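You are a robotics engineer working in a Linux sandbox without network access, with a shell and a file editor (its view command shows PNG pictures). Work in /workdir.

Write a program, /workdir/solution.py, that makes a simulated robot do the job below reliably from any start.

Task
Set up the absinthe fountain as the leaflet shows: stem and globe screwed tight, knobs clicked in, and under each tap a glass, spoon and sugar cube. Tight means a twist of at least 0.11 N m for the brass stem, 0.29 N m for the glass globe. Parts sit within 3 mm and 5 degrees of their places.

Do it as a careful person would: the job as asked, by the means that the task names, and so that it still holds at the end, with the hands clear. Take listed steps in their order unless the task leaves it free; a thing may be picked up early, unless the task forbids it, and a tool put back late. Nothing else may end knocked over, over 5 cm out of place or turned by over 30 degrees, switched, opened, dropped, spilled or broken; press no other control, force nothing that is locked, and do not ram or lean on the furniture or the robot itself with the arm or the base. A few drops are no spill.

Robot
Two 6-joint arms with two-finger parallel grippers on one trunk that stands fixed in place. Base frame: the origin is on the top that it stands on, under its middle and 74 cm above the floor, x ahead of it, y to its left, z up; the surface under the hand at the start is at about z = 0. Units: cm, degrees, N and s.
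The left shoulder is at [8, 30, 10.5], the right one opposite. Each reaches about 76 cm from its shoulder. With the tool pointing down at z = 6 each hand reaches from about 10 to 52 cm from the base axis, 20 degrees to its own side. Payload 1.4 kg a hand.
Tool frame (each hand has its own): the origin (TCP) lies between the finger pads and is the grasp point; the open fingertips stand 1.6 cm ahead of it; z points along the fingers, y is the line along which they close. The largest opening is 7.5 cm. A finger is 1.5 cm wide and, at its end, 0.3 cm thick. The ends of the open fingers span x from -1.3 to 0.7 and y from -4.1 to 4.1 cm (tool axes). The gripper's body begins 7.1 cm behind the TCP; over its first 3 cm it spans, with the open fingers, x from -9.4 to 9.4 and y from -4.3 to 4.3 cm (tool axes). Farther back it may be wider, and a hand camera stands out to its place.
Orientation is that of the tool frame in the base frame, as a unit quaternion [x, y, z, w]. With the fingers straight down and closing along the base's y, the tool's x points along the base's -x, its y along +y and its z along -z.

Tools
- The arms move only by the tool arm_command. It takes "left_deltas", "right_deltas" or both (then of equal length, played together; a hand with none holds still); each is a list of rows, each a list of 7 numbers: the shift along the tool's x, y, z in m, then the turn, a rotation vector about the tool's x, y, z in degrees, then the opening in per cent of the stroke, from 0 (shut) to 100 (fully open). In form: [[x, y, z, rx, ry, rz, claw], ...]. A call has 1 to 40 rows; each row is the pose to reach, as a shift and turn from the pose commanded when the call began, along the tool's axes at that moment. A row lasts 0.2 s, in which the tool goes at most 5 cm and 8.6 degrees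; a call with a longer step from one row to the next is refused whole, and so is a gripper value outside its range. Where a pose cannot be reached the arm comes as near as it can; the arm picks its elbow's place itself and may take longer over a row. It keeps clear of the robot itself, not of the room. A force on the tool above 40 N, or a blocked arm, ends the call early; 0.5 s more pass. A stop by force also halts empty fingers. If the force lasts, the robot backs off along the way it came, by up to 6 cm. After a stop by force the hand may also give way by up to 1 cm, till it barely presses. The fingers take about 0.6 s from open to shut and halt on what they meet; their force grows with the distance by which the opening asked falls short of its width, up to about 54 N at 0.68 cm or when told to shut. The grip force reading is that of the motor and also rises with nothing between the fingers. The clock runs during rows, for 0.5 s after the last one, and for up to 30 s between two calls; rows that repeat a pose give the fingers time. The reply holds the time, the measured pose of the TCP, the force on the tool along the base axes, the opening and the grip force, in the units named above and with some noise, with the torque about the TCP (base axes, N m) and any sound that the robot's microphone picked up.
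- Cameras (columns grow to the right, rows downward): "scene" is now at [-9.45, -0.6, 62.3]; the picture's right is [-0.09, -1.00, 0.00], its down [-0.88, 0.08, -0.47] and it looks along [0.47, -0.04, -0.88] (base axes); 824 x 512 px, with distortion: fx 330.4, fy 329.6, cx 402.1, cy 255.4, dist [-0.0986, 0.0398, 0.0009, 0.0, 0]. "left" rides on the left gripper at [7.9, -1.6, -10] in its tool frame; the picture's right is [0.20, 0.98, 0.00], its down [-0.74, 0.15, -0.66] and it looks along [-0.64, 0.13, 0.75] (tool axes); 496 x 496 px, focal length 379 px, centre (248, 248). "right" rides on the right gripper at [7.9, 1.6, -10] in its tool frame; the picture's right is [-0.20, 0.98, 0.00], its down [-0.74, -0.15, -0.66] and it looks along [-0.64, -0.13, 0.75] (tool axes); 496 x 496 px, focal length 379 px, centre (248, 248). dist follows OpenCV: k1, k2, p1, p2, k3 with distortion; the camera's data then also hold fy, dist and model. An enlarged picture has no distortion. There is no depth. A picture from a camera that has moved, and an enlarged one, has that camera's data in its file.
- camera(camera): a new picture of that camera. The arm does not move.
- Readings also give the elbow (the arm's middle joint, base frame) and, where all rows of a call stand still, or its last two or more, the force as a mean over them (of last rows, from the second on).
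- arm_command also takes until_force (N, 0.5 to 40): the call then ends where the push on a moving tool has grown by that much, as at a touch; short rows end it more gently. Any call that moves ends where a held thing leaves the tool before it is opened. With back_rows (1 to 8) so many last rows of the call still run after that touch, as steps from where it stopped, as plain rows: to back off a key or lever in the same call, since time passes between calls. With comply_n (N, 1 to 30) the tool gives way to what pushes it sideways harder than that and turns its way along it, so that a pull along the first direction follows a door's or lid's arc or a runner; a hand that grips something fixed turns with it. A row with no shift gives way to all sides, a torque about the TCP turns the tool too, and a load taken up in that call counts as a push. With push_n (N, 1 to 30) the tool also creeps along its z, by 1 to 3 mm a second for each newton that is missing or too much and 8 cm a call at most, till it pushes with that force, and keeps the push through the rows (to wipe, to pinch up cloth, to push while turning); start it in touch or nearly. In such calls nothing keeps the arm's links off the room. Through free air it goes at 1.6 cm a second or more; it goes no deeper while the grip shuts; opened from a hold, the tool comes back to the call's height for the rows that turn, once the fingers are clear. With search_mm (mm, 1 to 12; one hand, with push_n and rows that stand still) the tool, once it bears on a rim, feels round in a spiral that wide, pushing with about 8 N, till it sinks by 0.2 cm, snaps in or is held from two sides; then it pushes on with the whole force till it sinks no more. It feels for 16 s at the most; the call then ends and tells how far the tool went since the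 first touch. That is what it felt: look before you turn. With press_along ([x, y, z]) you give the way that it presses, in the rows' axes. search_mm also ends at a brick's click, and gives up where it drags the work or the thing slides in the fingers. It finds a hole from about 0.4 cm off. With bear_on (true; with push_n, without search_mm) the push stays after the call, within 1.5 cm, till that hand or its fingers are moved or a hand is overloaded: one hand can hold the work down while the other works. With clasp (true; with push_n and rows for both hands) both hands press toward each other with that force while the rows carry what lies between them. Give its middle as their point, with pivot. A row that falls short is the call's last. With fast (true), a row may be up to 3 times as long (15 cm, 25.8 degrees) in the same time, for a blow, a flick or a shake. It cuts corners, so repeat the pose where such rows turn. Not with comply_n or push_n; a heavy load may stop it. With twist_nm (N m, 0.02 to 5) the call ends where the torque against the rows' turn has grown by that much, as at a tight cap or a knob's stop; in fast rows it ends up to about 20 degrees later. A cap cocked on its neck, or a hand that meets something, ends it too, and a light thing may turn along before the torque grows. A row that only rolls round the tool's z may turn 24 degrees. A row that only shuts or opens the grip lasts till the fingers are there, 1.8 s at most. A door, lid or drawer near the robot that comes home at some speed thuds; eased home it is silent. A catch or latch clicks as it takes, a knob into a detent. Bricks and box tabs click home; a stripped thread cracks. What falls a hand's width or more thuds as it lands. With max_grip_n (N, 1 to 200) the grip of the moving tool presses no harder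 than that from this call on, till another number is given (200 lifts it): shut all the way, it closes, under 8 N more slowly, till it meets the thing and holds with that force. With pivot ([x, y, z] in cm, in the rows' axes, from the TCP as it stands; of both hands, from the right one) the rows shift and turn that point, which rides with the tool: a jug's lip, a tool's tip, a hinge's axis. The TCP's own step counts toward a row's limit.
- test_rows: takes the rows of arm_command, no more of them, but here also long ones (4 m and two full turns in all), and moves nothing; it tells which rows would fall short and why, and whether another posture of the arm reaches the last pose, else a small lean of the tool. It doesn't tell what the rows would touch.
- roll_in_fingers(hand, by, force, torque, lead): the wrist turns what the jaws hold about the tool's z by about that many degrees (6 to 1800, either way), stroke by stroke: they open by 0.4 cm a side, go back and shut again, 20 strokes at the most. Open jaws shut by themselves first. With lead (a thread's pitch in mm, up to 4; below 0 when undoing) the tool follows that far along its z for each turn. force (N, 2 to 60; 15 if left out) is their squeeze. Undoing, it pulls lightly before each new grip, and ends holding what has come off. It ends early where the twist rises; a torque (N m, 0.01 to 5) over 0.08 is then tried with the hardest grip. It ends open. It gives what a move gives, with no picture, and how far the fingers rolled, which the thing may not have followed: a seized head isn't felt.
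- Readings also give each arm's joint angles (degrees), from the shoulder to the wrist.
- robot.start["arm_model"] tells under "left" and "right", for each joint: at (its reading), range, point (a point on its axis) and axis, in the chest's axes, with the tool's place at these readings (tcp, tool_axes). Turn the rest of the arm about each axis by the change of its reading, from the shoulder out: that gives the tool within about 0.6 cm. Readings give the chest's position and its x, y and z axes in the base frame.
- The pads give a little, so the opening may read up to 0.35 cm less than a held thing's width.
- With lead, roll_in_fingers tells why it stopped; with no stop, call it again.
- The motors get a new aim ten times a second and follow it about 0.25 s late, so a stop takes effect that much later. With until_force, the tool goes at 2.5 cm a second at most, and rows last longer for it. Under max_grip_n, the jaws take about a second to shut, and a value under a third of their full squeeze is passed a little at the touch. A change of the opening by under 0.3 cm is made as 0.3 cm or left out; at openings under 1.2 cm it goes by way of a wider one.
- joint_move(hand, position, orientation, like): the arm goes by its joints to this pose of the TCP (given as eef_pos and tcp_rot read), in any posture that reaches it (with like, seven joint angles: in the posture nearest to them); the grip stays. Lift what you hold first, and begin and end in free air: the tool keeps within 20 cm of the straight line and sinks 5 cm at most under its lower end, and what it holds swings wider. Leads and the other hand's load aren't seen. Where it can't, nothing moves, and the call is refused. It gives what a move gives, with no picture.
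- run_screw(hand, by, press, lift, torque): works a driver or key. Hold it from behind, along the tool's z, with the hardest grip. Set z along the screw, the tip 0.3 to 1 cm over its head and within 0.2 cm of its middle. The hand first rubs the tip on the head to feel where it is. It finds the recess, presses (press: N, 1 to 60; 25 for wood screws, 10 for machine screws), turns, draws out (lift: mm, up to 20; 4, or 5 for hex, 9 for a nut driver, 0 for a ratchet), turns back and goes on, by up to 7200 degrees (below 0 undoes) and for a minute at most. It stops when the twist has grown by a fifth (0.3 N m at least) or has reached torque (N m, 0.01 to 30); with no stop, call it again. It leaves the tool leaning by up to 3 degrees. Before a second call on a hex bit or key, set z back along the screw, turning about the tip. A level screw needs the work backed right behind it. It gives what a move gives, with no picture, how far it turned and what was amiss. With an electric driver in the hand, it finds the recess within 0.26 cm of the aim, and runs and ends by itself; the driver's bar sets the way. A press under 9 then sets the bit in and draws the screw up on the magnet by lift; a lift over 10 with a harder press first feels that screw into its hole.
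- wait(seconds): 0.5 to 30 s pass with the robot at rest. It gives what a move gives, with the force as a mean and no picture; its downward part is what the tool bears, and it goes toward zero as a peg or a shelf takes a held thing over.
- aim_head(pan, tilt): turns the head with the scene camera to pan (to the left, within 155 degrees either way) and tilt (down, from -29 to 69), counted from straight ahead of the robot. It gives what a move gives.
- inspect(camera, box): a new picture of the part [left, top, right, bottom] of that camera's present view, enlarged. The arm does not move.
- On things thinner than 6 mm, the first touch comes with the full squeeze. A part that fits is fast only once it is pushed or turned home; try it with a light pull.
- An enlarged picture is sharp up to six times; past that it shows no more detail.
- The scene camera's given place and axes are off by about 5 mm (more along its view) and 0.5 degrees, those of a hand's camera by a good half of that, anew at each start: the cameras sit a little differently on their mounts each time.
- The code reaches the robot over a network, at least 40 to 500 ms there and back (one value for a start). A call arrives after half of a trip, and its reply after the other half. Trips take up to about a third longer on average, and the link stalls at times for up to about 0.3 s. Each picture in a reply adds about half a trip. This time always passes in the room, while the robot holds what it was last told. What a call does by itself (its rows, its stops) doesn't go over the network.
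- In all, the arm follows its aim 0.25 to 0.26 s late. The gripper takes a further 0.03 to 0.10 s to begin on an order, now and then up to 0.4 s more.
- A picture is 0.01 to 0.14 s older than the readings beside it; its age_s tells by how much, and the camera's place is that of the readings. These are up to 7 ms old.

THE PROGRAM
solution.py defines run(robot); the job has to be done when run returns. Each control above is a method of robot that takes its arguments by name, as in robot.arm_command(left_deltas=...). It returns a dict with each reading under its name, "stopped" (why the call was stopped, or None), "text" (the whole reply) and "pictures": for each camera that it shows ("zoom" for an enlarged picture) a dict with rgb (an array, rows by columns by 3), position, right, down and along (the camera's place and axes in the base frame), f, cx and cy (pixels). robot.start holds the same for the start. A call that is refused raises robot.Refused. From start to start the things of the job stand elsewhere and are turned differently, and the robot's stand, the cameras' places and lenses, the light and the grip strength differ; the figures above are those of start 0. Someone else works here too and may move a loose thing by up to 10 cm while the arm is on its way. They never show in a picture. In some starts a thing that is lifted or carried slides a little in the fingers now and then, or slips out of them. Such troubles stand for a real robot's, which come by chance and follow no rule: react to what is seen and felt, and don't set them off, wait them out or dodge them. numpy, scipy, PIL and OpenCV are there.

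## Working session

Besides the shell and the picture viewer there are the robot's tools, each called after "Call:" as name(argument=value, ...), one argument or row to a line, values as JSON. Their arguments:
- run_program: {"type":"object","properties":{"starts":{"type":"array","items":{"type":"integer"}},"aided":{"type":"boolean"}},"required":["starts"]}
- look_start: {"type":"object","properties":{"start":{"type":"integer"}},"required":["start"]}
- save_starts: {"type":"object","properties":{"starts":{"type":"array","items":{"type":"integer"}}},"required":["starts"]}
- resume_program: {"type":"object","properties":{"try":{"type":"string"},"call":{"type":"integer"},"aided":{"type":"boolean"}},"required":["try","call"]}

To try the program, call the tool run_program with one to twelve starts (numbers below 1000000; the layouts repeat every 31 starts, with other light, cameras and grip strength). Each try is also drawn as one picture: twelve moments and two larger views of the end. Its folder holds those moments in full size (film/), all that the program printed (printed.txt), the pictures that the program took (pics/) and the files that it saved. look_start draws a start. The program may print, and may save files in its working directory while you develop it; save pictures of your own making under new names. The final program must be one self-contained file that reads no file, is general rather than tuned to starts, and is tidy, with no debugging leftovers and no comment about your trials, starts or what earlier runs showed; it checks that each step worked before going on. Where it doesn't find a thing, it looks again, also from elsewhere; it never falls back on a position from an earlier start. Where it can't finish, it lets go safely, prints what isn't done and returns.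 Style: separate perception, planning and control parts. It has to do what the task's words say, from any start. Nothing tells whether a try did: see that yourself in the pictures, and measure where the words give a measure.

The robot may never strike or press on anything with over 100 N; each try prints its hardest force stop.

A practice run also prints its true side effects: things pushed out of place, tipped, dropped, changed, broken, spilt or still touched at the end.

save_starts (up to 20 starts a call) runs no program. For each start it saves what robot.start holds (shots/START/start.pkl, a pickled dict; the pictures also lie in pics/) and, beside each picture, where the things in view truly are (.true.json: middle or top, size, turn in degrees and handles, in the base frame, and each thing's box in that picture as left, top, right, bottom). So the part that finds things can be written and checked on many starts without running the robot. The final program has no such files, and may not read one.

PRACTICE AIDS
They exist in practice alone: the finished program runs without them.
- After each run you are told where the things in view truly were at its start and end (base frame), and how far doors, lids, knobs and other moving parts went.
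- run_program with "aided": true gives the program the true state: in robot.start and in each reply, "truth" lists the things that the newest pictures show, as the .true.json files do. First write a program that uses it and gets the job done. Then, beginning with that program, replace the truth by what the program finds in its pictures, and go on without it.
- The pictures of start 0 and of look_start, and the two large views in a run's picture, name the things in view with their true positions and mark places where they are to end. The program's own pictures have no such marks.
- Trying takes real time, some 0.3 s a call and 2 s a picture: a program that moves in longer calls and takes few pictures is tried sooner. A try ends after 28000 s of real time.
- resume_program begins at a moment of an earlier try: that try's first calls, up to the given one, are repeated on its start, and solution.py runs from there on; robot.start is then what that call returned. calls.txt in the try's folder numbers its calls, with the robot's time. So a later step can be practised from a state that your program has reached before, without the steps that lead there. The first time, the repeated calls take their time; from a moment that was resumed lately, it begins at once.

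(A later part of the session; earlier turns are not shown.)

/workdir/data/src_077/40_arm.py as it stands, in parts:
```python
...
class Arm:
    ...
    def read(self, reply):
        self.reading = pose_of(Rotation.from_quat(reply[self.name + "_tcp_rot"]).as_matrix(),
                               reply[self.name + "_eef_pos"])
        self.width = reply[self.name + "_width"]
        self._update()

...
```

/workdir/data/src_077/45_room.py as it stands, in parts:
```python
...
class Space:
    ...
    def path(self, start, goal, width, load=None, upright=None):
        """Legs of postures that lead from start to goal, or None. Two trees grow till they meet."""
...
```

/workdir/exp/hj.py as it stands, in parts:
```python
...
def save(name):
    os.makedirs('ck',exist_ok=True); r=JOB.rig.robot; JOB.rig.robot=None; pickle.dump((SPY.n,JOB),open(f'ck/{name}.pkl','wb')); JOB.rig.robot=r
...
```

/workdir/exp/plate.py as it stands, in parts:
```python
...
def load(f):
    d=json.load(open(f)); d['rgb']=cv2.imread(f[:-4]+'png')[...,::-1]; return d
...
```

View /tmp/ends_a.png

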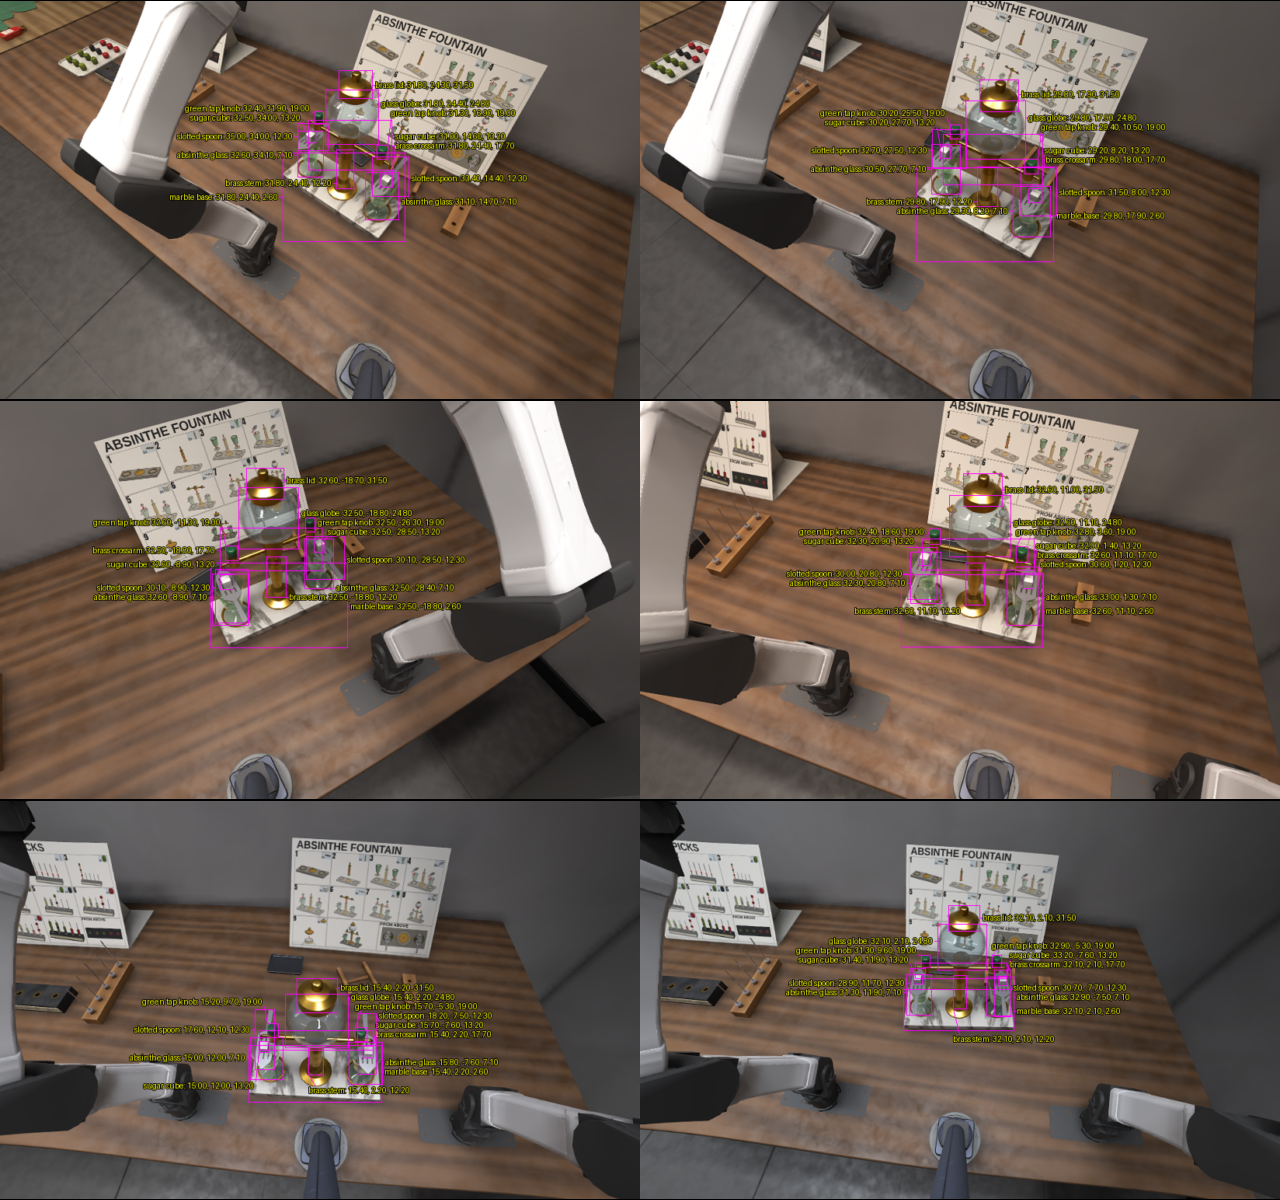

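View /tmp/ends_b.png

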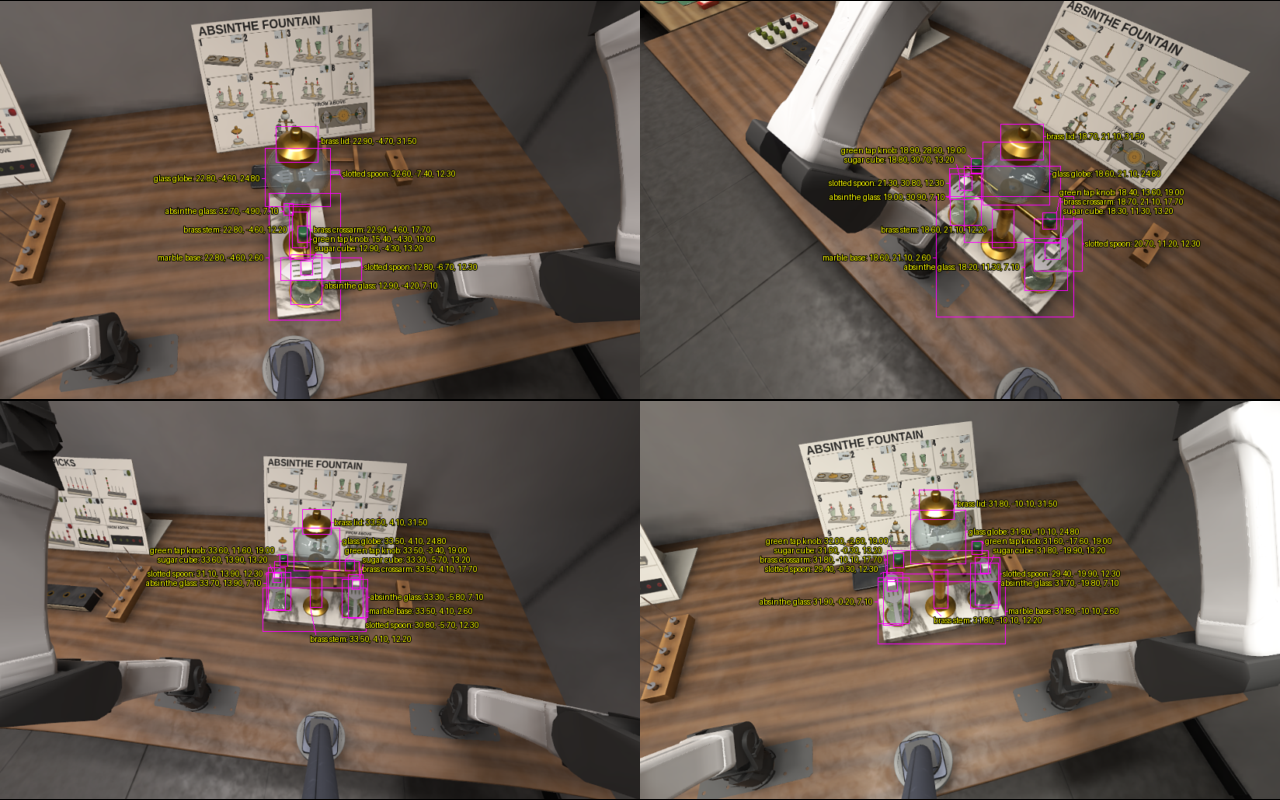

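View /workdir/runs/078_start200/film.png

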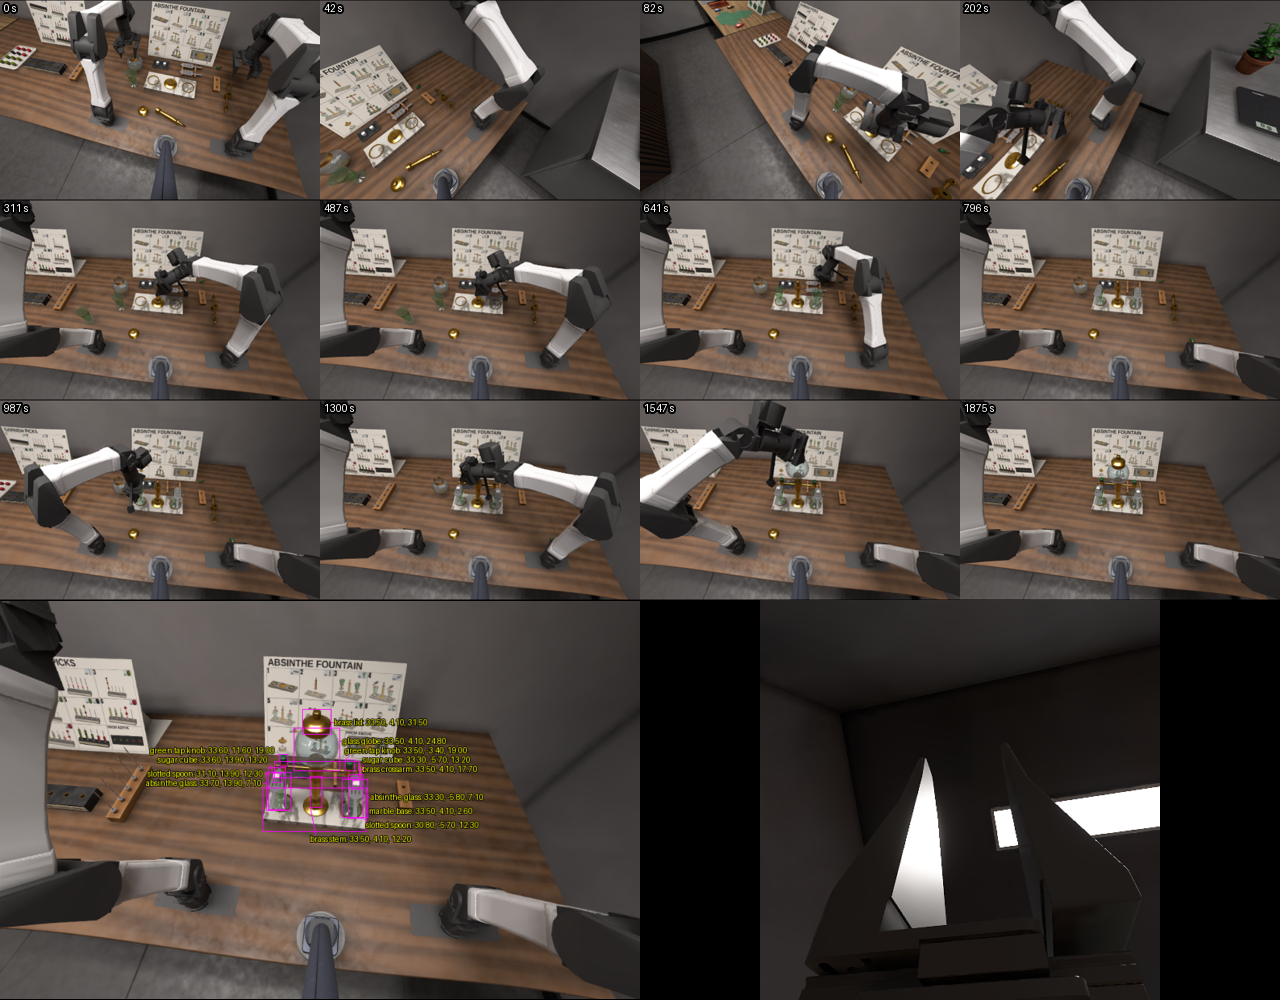

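```bash
cd /workdir && cat src/50_rig.py | sed -n 1,215p; python - <<'EOF'
import json,glob,os
run='runs/078_start200'
calls=[l.split() for l in open(run+'/calls.txt')]
print(open(run+'/pics/'+sorted(os.listdir(run+'/pics'))[20].replace('.png','.json')).read()[:500])
s=''.join({'arm_command':'m','camera':'c','inspect':'i','aim_head':'h'}.get(c[3],'?') for c in calls)
for i in range(0,len(s),100): print(i+1,s[i:i+100])
EOF
```

```text
# ------------------------------------------------------------------------------------------------
# Control: moves and pictures
# ------------------------------------------------------------------------------------------------

class Setback(Exception):
    """A move or a look did not go as planned."""


class Lost(Setback):
    """A thing is not where it was thought to be."""

    def __init__(self, thing):
        super().__init__(f"the {thing.kind} is not where it was")
        self.thing = thing


TROUBLES = (Setback, ValueError, IndexError)   # the last two come from a fit or a plan with nothing to go on
HEAD_TILT = 55


def pan_to(point):
    return float(np.clip(heading(point - [-3, 0, 0]), -75, 75))


class Rig:
    """The robot's controls, with the arms' models and the head camera's calibration."""

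    def __init__(self, robot):
        self.robot = robot
        self.arms = [Arm("left", 1), Arm("right", -1)]
        self.head_error, self.home_pan, self.snaps = np.eye(4), None, 0
        self._note(robot.start)
        self.head_picture = robot.start["pictures"]["scene"]
        self.head_pose = camera_pose(self.head_picture)
        for arm in self.arms:
            arm.picture = robot.start["pictures"][arm.name]
            arm.mount = inverse(arm.reading) @ camera_pose(arm.picture)
            arm.lens.reset(arm.mount, (0.3, 0.25))

    def _note(self, reply):
        self.pan, self.tilt = reply["head pan, tilt"]
        for arm in self.arms:
            arm.read(reply)

    def call(self, control, **arguments):
        try:
            reply = getattr(self.robot, control)(**arguments)
        except self.robot.Refused as refusal:
            raise Setback(f"{control} was refused: {refusal}") from None
        if "left_eef_pos" in reply:
            self._note(reply)
        self.snaps += "snap" in reply["text"].partition("heard")[2]
        return reply

    def other(self, arm):
        return self.arms[arm is self.arms[0]]

    # Moves

    def rows(self, arm, postures, openings=None, touching=False, **options):
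        """Plays postures as rows; openings are in cm.

        In free air they count from where the arm stands, which makes up for its sag. After a call
        in touch with something they count from the last aim, which lies beyond what is touched.
        """
        openings = np.broadcast_to(arm.opening if openings is None else openings, len(postures))
        start, *aims = arm.as_read(arm.bearing(np.array([self.aim(arm), *postures])))
        rows = []
        for T, opening in zip(inverse(start) @ aims, openings):
            twist = to_twist(T)
            rows.append([*(twist[:3] / 100), *np.degrees(twist[3:]), min(100, 100 * opening / OPENING)])
        reply = self.call("arm_command", **{arm.name + "_deltas": np.array(rows).tolist()}, **options)
        arm.opening = float(openings[-1])
        stopped = reply["stopped"] or ""
        arm.aim = postures[-1] if touching and not stopped else None
        if "left the tool" in stopped and arm.held:
            raise Lost(arm.held)
        if "blocked" in stopped or "force" in stopped or "leant on" in reply["text"]:
            arm.snags.append(arm.q)
            raise Setback(f"the {arm.name} arm met something")
        if "out of reach" in reply["text"] and gap(arm.present(), arm.tool(postures[-1]))[0] > 2:
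            arm.snags.append(arm.q)
            raise Setback(f"the {arm.name} arm fell short")
        if stopped and not ("twist_nm" in options and "torque" in stopped):
            raise Setback(f"the {arm.name} arm was {stopped}")
        return reply

    def aim(self, arm):
        return arm.q if arm.aim is None else arm.aim

    def ease(self, arm, posture, step=1.5, **options):
        """Brings the aim to a posture in small steps, in touch with something."""
        start = self.aim(arm)
        count = min(int(np.abs(posture - start).max() / step) + 1, 38)
        return self.rows(arm, list(np.linspace(start, posture, count + 1)[1:]) + [posture], touching=True, **options)

    def relax(self, arm):
        """Takes the aim back to where the arm stands, so that it no longer presses."""
        if arm.aim is not None:
            self.ease(arm, arm.q)
            arm.aim = None

    def follow(self, arm, legs, pace=1.0, rest=1, opening=None):
        """Moves along legs of postures, easing in and out of each."""
        self.relax(arm)
        timed = []
        for leg in legs:
            T = arm.as_read(leg)
            turns = Rotation.from_matrix(np.swapaxes(T[:-1, :3, :3], 1, 2) @ T[1:, :3, :3]).magnitude()
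            efforts = np.maximum(norm(np.diff(T[:, :3, 3], axis=0)) / 3.6, np.degrees(turns) / 7) / pace
            effort = np.concatenate([[0], np.cumsum(efforts + 1e-6)])
            pieces = math.ceil(effort[-1] / 32)
            count = math.ceil(effort[-1] / pieces) + 2
            speeds = np.minimum(np.minimum(np.arange(1, count + 1), np.arange(count, 0, -1)), 3)
            for piece in range(pieces):
                marks = (piece + np.cumsum(speeds) / speeds.sum()) * effort[-1] / pieces
                timed.append(list(np.column_stack([np.interp(marks, effort, joint) for joint in leg.T])))
        timed[-1] += timed[-1][-1:] * rest
        while timed:
            postures = timed.pop(0)
            while timed and len(postures) + len(timed[0]) <= 40:
                postures += timed.pop(0)
            self.rows(arm, postures, opening)

    def line(self, arm, target, step=0.5, turn=2.0):
        """Postures along the straight way from the tool's present pose to a target."""
        start = arm.present()
        postures = arm.solve(np.array([start] + straight(start, target, step, turn)))
        if arm.room(postures).min() < -1 or gap(start, target)[0] > 7:
            raise Setback("a straight move is out of reach")
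        return postures

    def glide(self, arm, target, pace=0.35, within=None):
        """Moves the tool straight to a pose and, if asked, trims it to within so many cm."""
        self.follow(arm, [self.line(arm, target)], pace)
        for _ in range(4) if within else ():
            distance, angle = gap(arm.present(), target)
            if distance < within and angle < 6 * within:
                break
            if distance > 2.5:
                raise Setback(f"the {arm.name} hand did not get there")
            self.rows(arm, [arm.solve(target)] * 2)

    def grip(self, arm, opening, force=None):
        """Opens or shuts the fingers where the hand stands."""
        limit = {} if force is None else {"max_grip_n": force}
        return self.rows(arm, [self.aim(arm)] * 2, opening, arm.aim is not None, **limit)

    # Pictures

    def aim_head(self, pan):
        if abs(pan - self.pan) + abs(HEAD_TILT - self.tilt) > 1:
            self.call("aim_head", pan=float(pan), tilt=HEAD_TILT)
            self.head_picture = self.call("camera", camera="scene")["pictures"]["scene"]
            self.head_pose = camera_pose(self.head_picture)

    def face(self, point):
        """Turns the head so that it sees a point, if possible as it stood when it was calibrated."""
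        pan = pan_to(point)
        if abs(pan - self.home_pan) < 40:
            self.aim_head(self.home_pan)
        elif abs(pan - self.pan) > 25:
            self.aim_head(pan)

    def head_frame(self):
        """The head camera's pose. Its calibration holds best at the pan where it was made."""
        if self.home_pan is None:
            return Frame(self.head_pose @ self.head_error, (0.5, 0.5, 1.0, 0.5, 0.5, 0.5))
        return Frame(self.head_pose @ self.head_error, [0.03 + 0.007 * abs(self.pan - self.home_pan)] * 2)

    def _enlarged(self, camera, picture, pose, points, margin):
        """A picture of the part of a camera's view that holds the points, or None if they are outside."""
        size = np.array(picture["rgb"].shape[1::-1])
        low, high = 0 * size, size
        if points is not None:
            local = apply(inverse(pose), points)
            flat = local[:, :2] / np.maximum(local[:, 2:], 1)
            k1, k2 = picture.get("dist", (0, 0))[:2]
            square = (flat * flat).sum(1, keepdims=True).clip(0, 2.5)
            pixels = flat * (1 + k1 * square + k2 * square ** 2) * picture["f"] + [picture["cx"], picture["cy"]]
            pad = margin * picture["f"] / max(norm(local).mean(), 1)
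            low, high = np.maximum(pixels.min(0) - pad, 0), np.minimum(pixels.max(0) + pad, size)
            if (high - low).min() < 4:
                return None
            half = max(((high - low) / size).max(), 1 / 6) * size / 2
            centre = np.clip((low + high) / 2, half, size - half)
            low, high = centre - half, centre + half
        return self.call("inspect", camera=camera, box=[int(round(v)) for v in (*low, *high)])["pictures"]["zoom"]

    def head_view(self, frame, points=None, margin=1.5):
        """A view from the head, enlarged round the points, or None."""
        picture = self._enlarged("scene", self.head_picture, frame.world, points, margin)
        if picture is None:
            return None
        blockers = [thing for arm in self.arms for thing in arm.body()]
        return View(picture, Frame(inverse(self.head_pose) @ camera_pose(picture), None, frame), blockers)

    def hand_view(self, arm, points=None, margin=1.5):
        """A view from a hand, enlarged round the points if there are any, or None."""
        if points is None:
            picture = self.call("camera", camera=arm.name)["pictures"][arm.name]
        else:
            picture = self._enlarged(arm.name, arm.picture, arm.lens.world, points, margin)
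        if picture is None:
            return None
        frame = Frame(inverse(arm.reading @ arm.mount) @ camera_pose(picture), None, arm.lens)
        return View(picture, frame, [arm.palm, arm.fingers()] + self.other(arm).body())

    def park_both(self):
        """Folds both arms back from the start, out of the head camera's way."""
        for posture in (RAISED, PARKED):
            for arm in self.arms:
                self.follow(arm, [np.linspace(arm.q, posture, 20)])
{"position": [-8.63, 0.72, 63.17], "right": [0.097, -0.9953, 0.0], "down": [-0.8156, -0.0795, -0.5731], "along": [0.5704, 0.0556, -0.8195], "f": 2006.3, "cx": 560.0, "cy": 483.8, "age_s": 0.022}
1 mmmmhcihciiiiiiiiiiiiiiihciiiiihciiiiiihciiiihciihciiiimcmcmmcmcmcmcmcmmcmcmcmcmcmciimmciiimciimmcim
101 ciiiimmcimhcicmichciimicmmmmmmicmicmmmmmicmmmmmicmmmmmmmmicmmmmmmmmmmmmmmmmmmmmmmmmmmmmmmmmmmmmmmmmm
201 mmmmmmmmmmmmmmmmmmmmmmmmmmmiciiiimmhcicmmmmmicmmhcicmmmmmicmmmicmiiiimicmmmmmicmicmmmmmicmmmmmicmmmm
301 icmiiimicmmmmmicmicmmicmmmmicmcimcimcimcimicmmmmmmmicicmmmmmicmmicmmmmmicmiiimicmmmmmicmicmmmicmmmmi
401 cmimcimcimmicmmmmmicicmmmmmicmmmmmicmmmmmmmicmmcimcimmicmmmmmmmmicicmmmmmicmmmmicmimcimcimicmmmmmici
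501 cmmmmmicmmmmmicmmmmmicmmmmmmmicmiiimicmmmmmicmicmmmicmmmmmicmiiimicmmmmmmmmicmicmmmmicmmmmmicmmmmmic
601 mmmmicmiiimhcicmmmmmmicmhcicmmmicmmmmmmmmmmiciimicmmmmmmmmicmmicmmmmmicmmmmmicmmmmmicmmmmicmmmmmmmmm
701 mmmmmmmmmicmmmmmmmmmmmmmmicimmhcicmmmmmmmmicmmhcicmmmmmicmmmmmmmiimicmmmmmmmmmiiimicmmmmmicmicmmmmmi
801 cmmmmmicmmmmmmmmicmmmmmmmmmmmmmmiciimmicmmmmmmicmicmmmmmicmmmmmmmicmmmmmmmmmmmmmmmmmmmmmmmmmmmmmmmmm
901 mmmmmmmmmmmmmmmmmmmmmmmmmmmmmmmmmmmmmmmmmmmmmmmmmmicmicmmmmmmicmicmmmmmicmmmmmicmmmicmi
```

```bash
cd /workdir && python - <<'EOF'
import json,glob,os,re
run='runs/078_start200'
calls=[l.split() for l in open(run+'/calls.txt')]
t={int(c[0]):float(c[1]) for c in calls}
for f in sorted(glob.glob(run+'/pics/*_right.json')):
    n=int(os.path.basename(f).split('_')[0])
    if n>=490:
        d=json.load(open(f)); print(n,t[n],[round(v,1) for v in d['position']],[round(v,2) for v in d['along']])
print([(n,round(t[n]-t[n-1],1)) for n in range(600,650)])
EOF
```

```text
Traceback (most recent call last):
  File "<stdin>", line 8, in <module>
KeyError: 1008
```

```bash
cd /workdir && ls runs/078_start200/pics | grep png | sed 's/.png//' | sort -n | tr '\n' ' ' | cut -c1-3800; echo; tail -3 runs/078_start200/calls.txt; wc -l runs/078_start200/calls.txt
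```

```text
000_left 000_right 000_scene 008_scene 009_zoom 011_scene 012_zoom 013_zoom 014_zoom 016_zoom 017_zoom 018_zoom 019_zoom 020_zoom 021_zoom 022_zoom 023_zoom 025_zoom 026_zoom 028_zoom 029_zoom 031_scene 032_zoom 033_zoom 034_zoom 035_zoom 036_zoom 039_scene 040_zoom 041_zoom 042_zoom 043_zoom 044_zoom 045_zoom 048_scene 049_zoom 050_zoom 051_zoom 052_zoom 054_scene 055_zoom 056_zoom 058_scene 059_zoom 060_zoom 061_zoom 062_zoom 065_left 068_left 072_left 074_left 077_left 079_left 082_left 087_right 089_right 092_right 094_right 097_right 099_right 100_zoom 101_zoom 105_left 106_zoom 107_zoom 108_zoom 111_left 112_zoom 113_zoom 117_right 118_zoom 120_right 121_zoom 122_zoom 123_zoom 124_zoom 128_left 129_zoom 133_scene 134_zoom 135_left 137_zoom 138_left 141_scene 142_zoom 143_zoom 145_zoom 146_left 154_zoom 155_left 157_zoom 158_left 165_zoom 166_left 172_zoom 173_left 184_zoom 185_right 263_zoom 264_right 265_zoom 266_zoom 267_zoom 268_zoom 273_scene 274_zoom 275_left 281_zoom 282_left 286_scene 287_zoom 288_left 294_zoom 295_left 299_zoom 300_left 302_zoom 303_zoom 304_zoom 305_zoom 308_zoom 309_left 315_zoom 316_left 318_zoom 319_left 325_zoom 326_left 333_zoom 334_left 339_zoom 340_left 342_zoom 343_zoom 344_zoom 346_zoom 347_right 354_zoom 355_right 357_zoom 358_right 361_zoom 362_right 367_zoom 368_right 370_right 371_zoom 374_right 375_zoom 377_right 378_zoom 380_right 381_zoom 383_zoom 384_right 392_zoom 393_right 394_zoom 395_right 402_zoom 403_right 406_zoom 407_right 413_zoom 414_right 416_zoom 417_zoom 418_zoom 420_zoom 421_right 428_zoom 429_right 431_zoom 432_right 436_zoom 437_right 442_zoom 443_right 446_zoom 448_left 449_zoom 451_left 452_zoom 455_zoom 456_right 462_zoom 463_right 464_zoom 465_right 472_zoom 473_right 479_zoom 480_right 488_zoom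 489_right 492_left 493_zoom 495_left 496_zoom 500_zoom 501_right 510_zoom 511_right 512_zoom 513_right 519_zoom 520_right 525_zoom 526_right 529_zoom 531_left 532_zoom 534_left 535_zoom 537_zoom 538_left 544_zoom 545_left 546_zoom 547_left 553_zoom 554_left 560_zoom 561_left 568_zoom 569_left 577_zoom 578_left 580_zoom 581_zoom 582_zoom 584_zoom 585_left 591_zoom 592_left 595_zoom 596_left 600_zoom 601_left 607_zoom 608_left 610_zoom 611_zoom 612_zoom 614_zoom 615_left 624_zoom 625_left 627_zoom 628_left 634_zoom 635_left 641_zoom 642_left 648_zoom 649_left 654_zoom 655_left 657_zoom 658_zoom 659_zoom 662_scene 663_zoom 664_right 671_zoom 672_right 675_scene 676_zoom 677_right 681_zoom 682_right 693_zoom 694_right 695_zoom 696_zoom 698_zoom 699_right 709_zoom 710_right 713_zoom 714_right 720_zoom 721_right 727_zoom 728_right 734_zoom 735_right 740_zoom 741_right 761_zoom 762_left 777_zoom 778_left 779_zoom 783_scene 784_zoom 785_right 794_zoom 795_right 799_scene 800_zoom 801_right 807_zoom 808_right 816_zoom 817_zoom 819_zoom 820_right 830_zoom 831_zoom 832_zoom 834_zoom 835_right 841_zoom 842_right 844_zoom 845_right 851_zoom 852_right 859_zoom 860_right 869_zoom 870_right 885_zoom 886_right 887_zoom 888_zoom 891_zoom 892_left 899_zoom 900_left 903_zoom 904_left 910_zoom 911_left 919_zoom 920_right 1007_zoom 1008_right 1010_zoom 1011_right 1018_zoom 1019_right 1021_zoom 1022_right 1028_zoom 1029_right 1035_zoom 1036_right 1040_zoom 1041_right 1043_zoom 

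985 1866.2 s camera
986 1875.1 s arm_command
987 1875.3 s inspect
987 runs/078_start200/calls.txt
```

```bash
cd /workdir && cat > exp/mont.py <<'EOF'
import sys,glob,os
from PIL import Image,ImageDraw
run,a,b=sys.argv[1],int(sys.argv[2]),int(sys.argv[3]); kinds=sys.argv[4].split(',') if len(sys.argv)>4 else ['left','right']
W=int(sys.argv[5]) if len(sys.argv)>5 else 250
fs=sorted((int(os.path.basename(f).split('_')[0]),f) for f in glob.glob(f'runs/{run}/pics/*.png'))
calls=[l.split() for l in open(f'runs/{run}/calls.txt')]
pc=[c for c in calls if c[3] in('camera','inspect')]
fs=[x for x in fs if x[0]>0]; print(len(fs),len(pc))
sel=[(n,f,c) for (n,f),c in zip(fs,pc) if a<=n<=b and any(k in os.path.basename(f) for k in kinds)]
cols=1500//W; out=Image.new('RGB',(cols*W,W*((len(sel)+cols-1)//cols)))
for i,(n,f,c) in enumerate(sel):
    im=Image.open(f); im.thumbnail((W,W)); ImageDraw.Draw(im).text((2,2),f'{os.path.basename(f)[:-4]} call {c[0]} {c[1]}s',fill=(255,255,0)); out.paste(im,(W*(i%cols),W*(i//cols)))
out.save('/tmp/m.png')
EOF
python exp/mont.py 078_start200 655 890
```

```text
349 349
```

View /tmp/m.png

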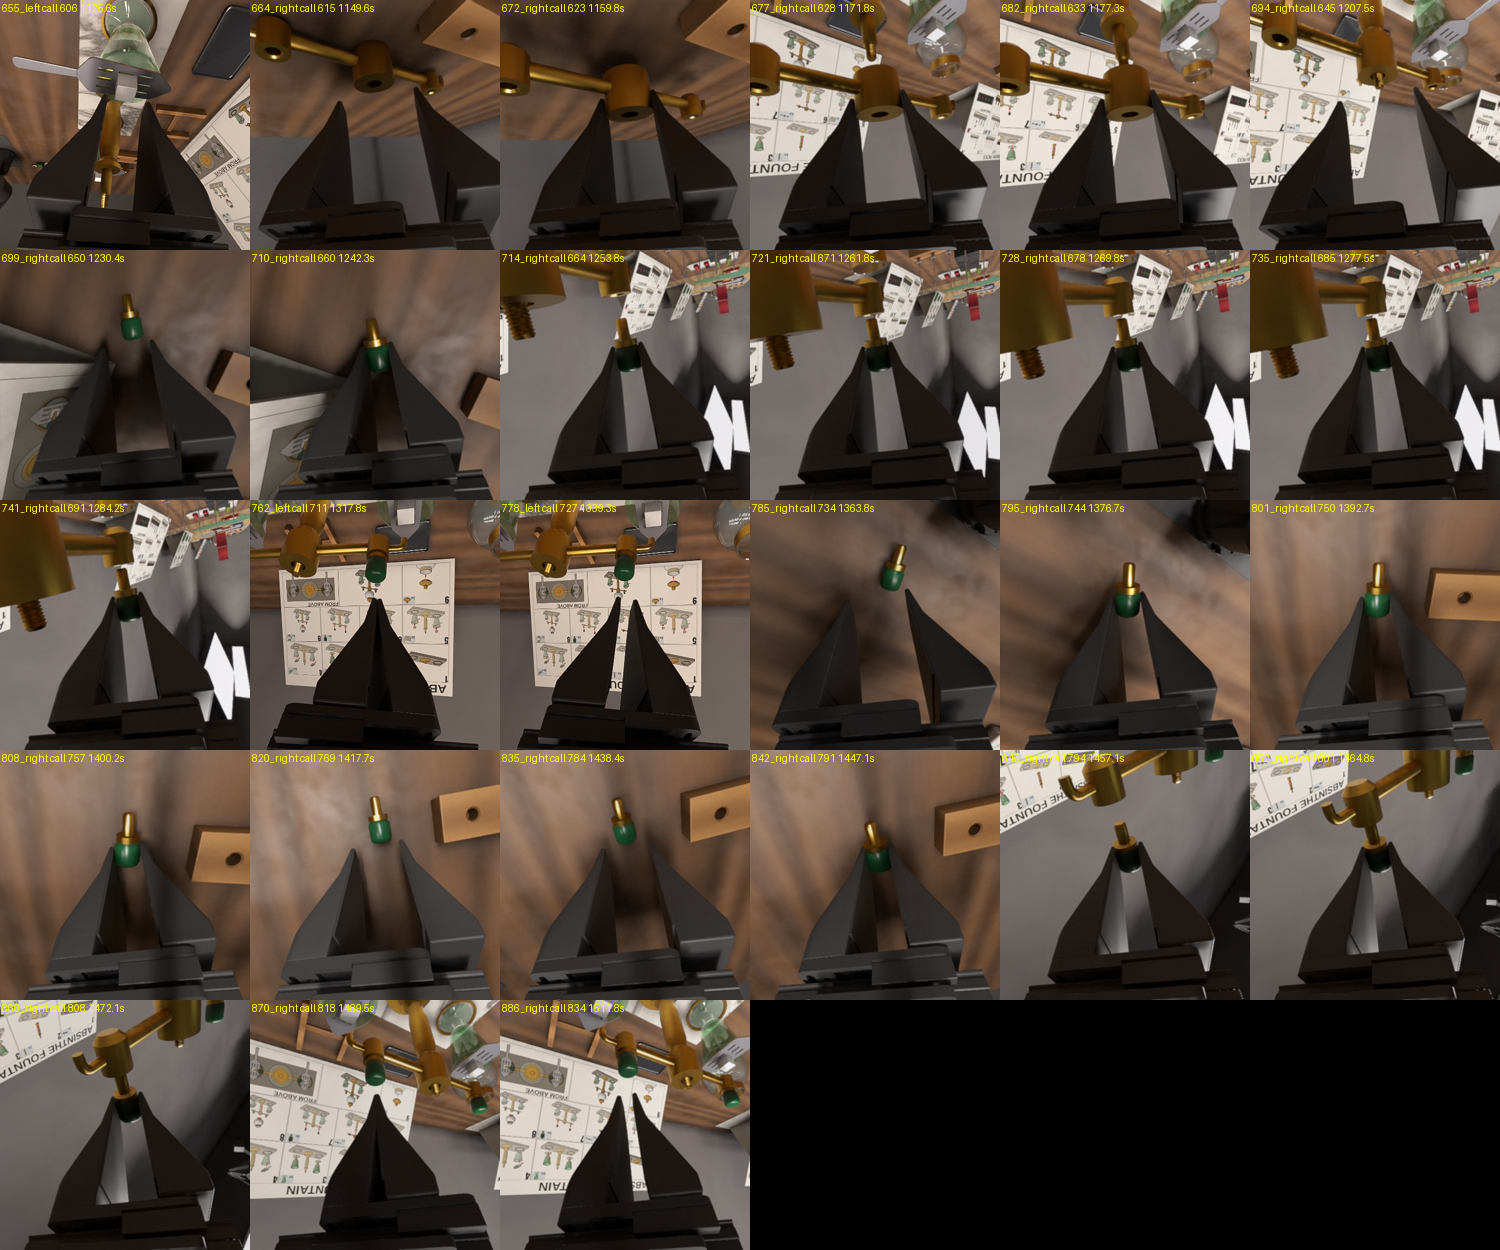

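```bash
cd /workdir && python exp/mont.py 078_start194 330 640 left,right 187 && cp /tmp/m.png /tmp/m194.png; python exp/mont.py 078_start198 560 800 left,right 214 && cp /tmp/m.png /tmp/m198.png; python exp/mont.py 078_start201 200 360 left,right 214 && cp /tmp/m.png /tmp/m201.png
```

```text
355 355
314 314
255 255
```

View /tmp/m194.png

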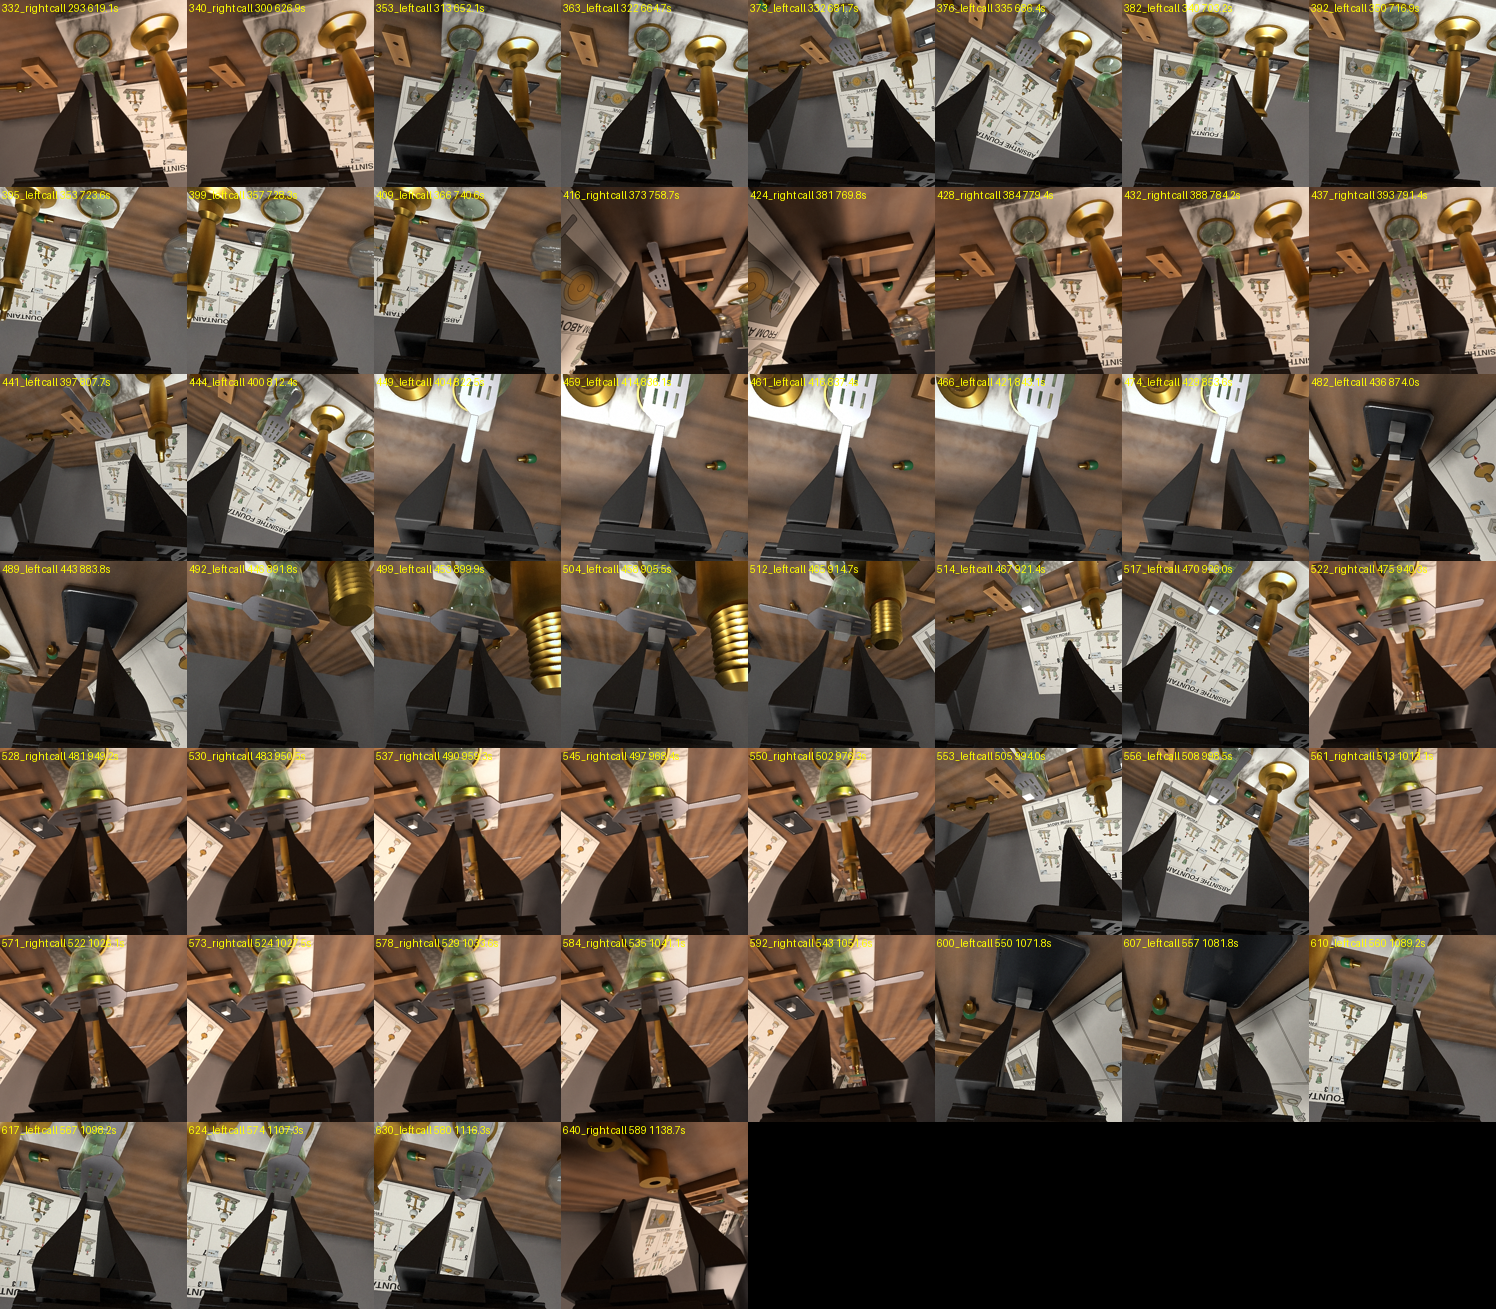

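View /tmp/m198.png

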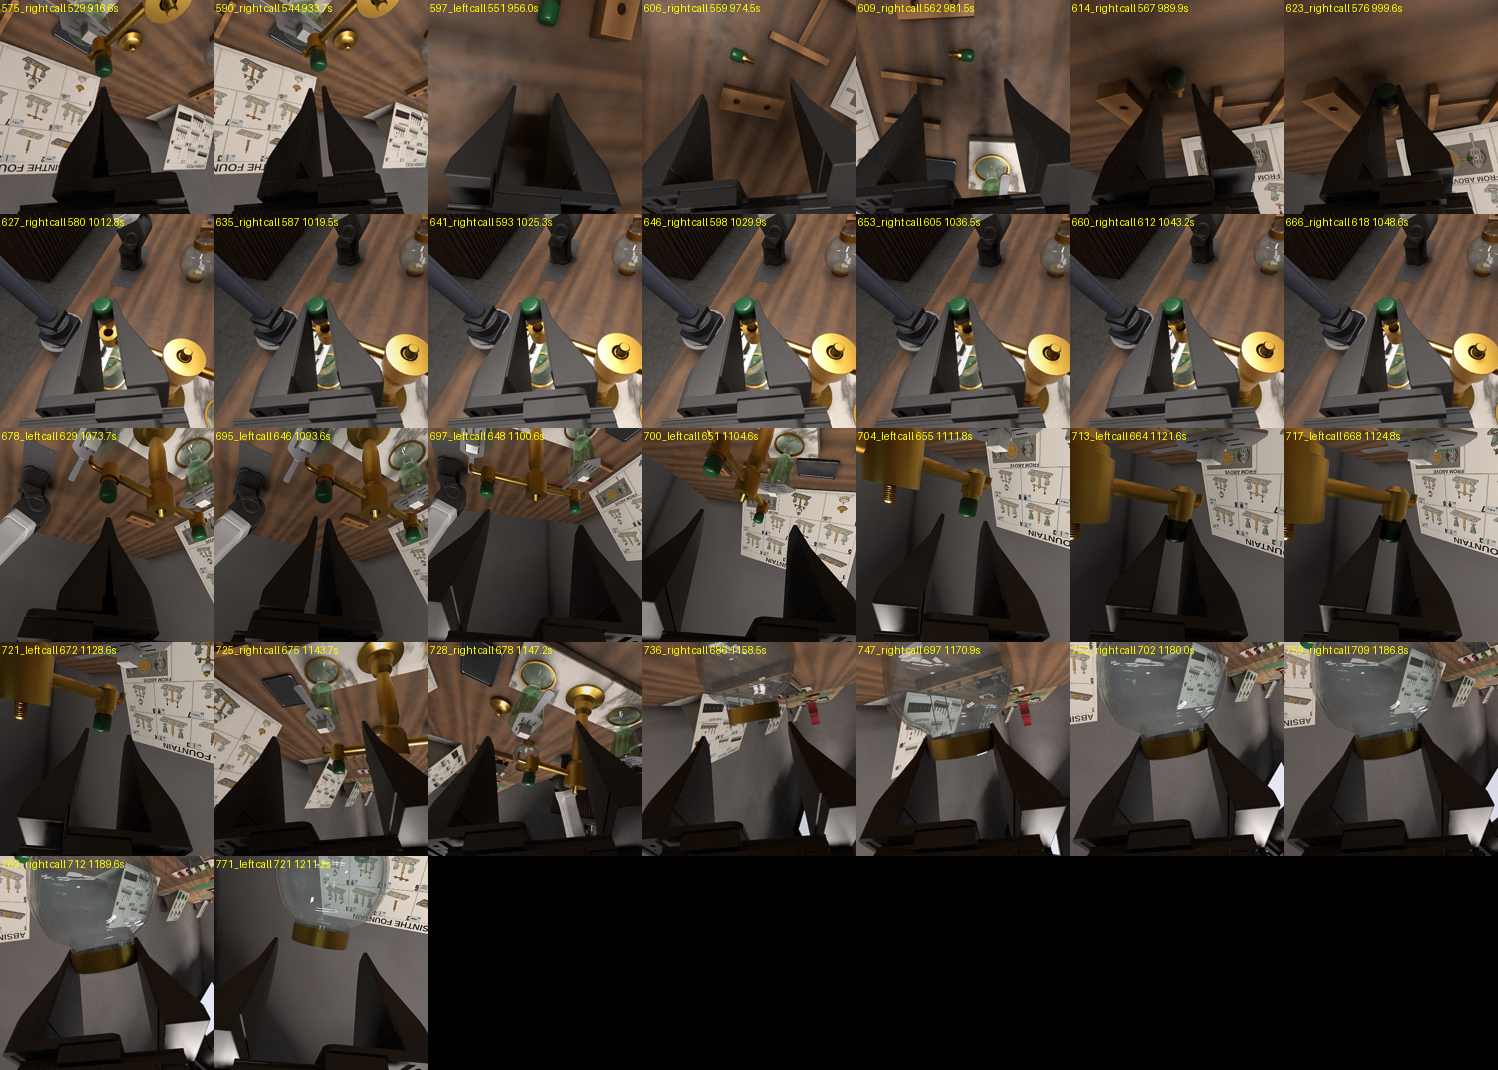

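View /tmp/m201.png

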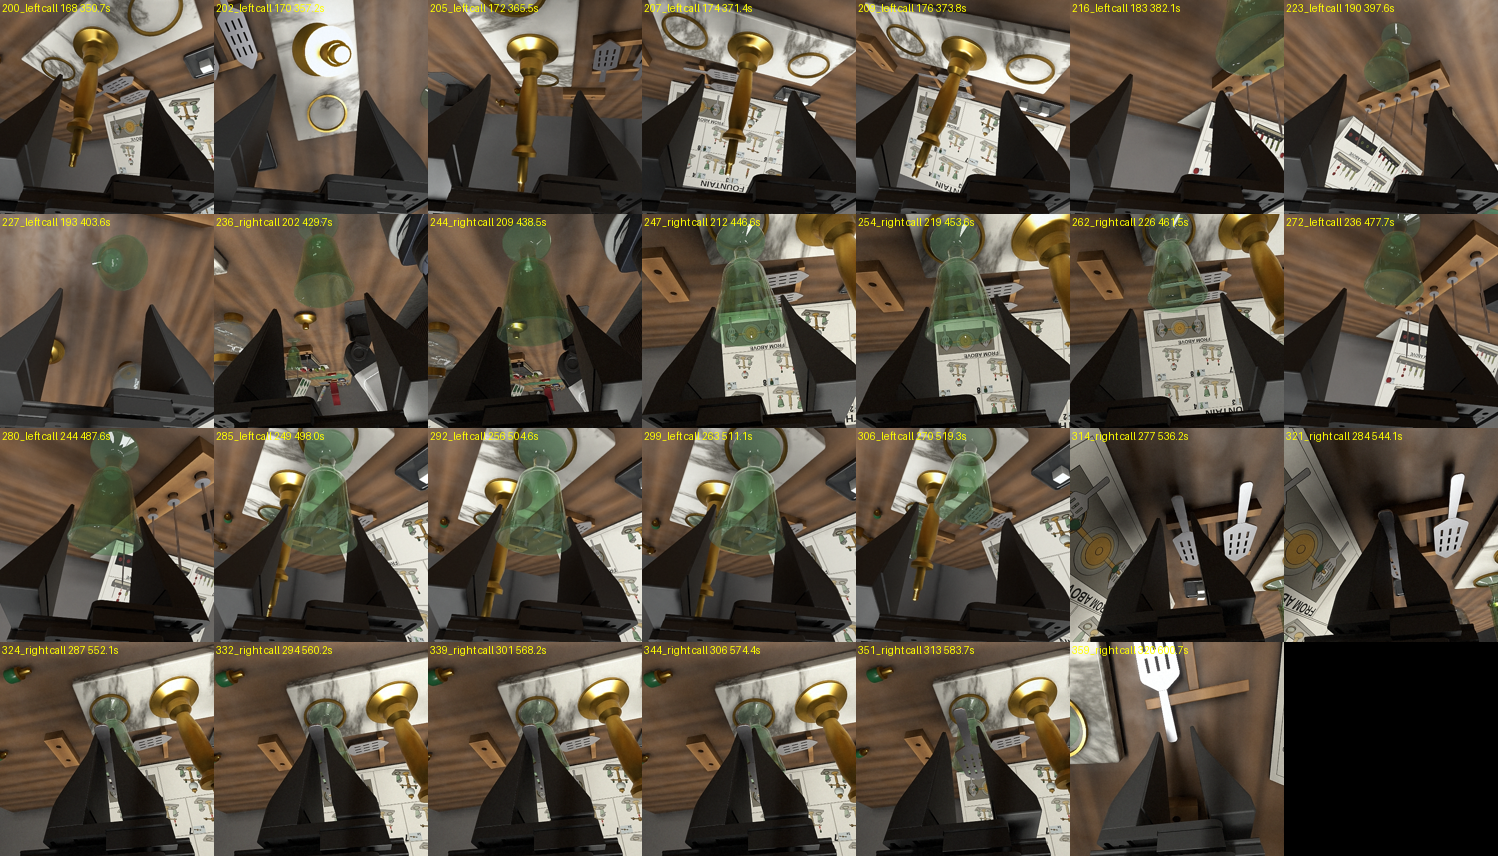

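```bash
cd /workdir && python exp/mont.py 078_start192 400 620 left,right 214 && cp /tmp/m.png /tmp/m192.png; python exp/mont.py 078_start199 480 780 left,right 187 && cp /tmp/m.png /tmp/m199.png
```

```text
291 291
345 345
```

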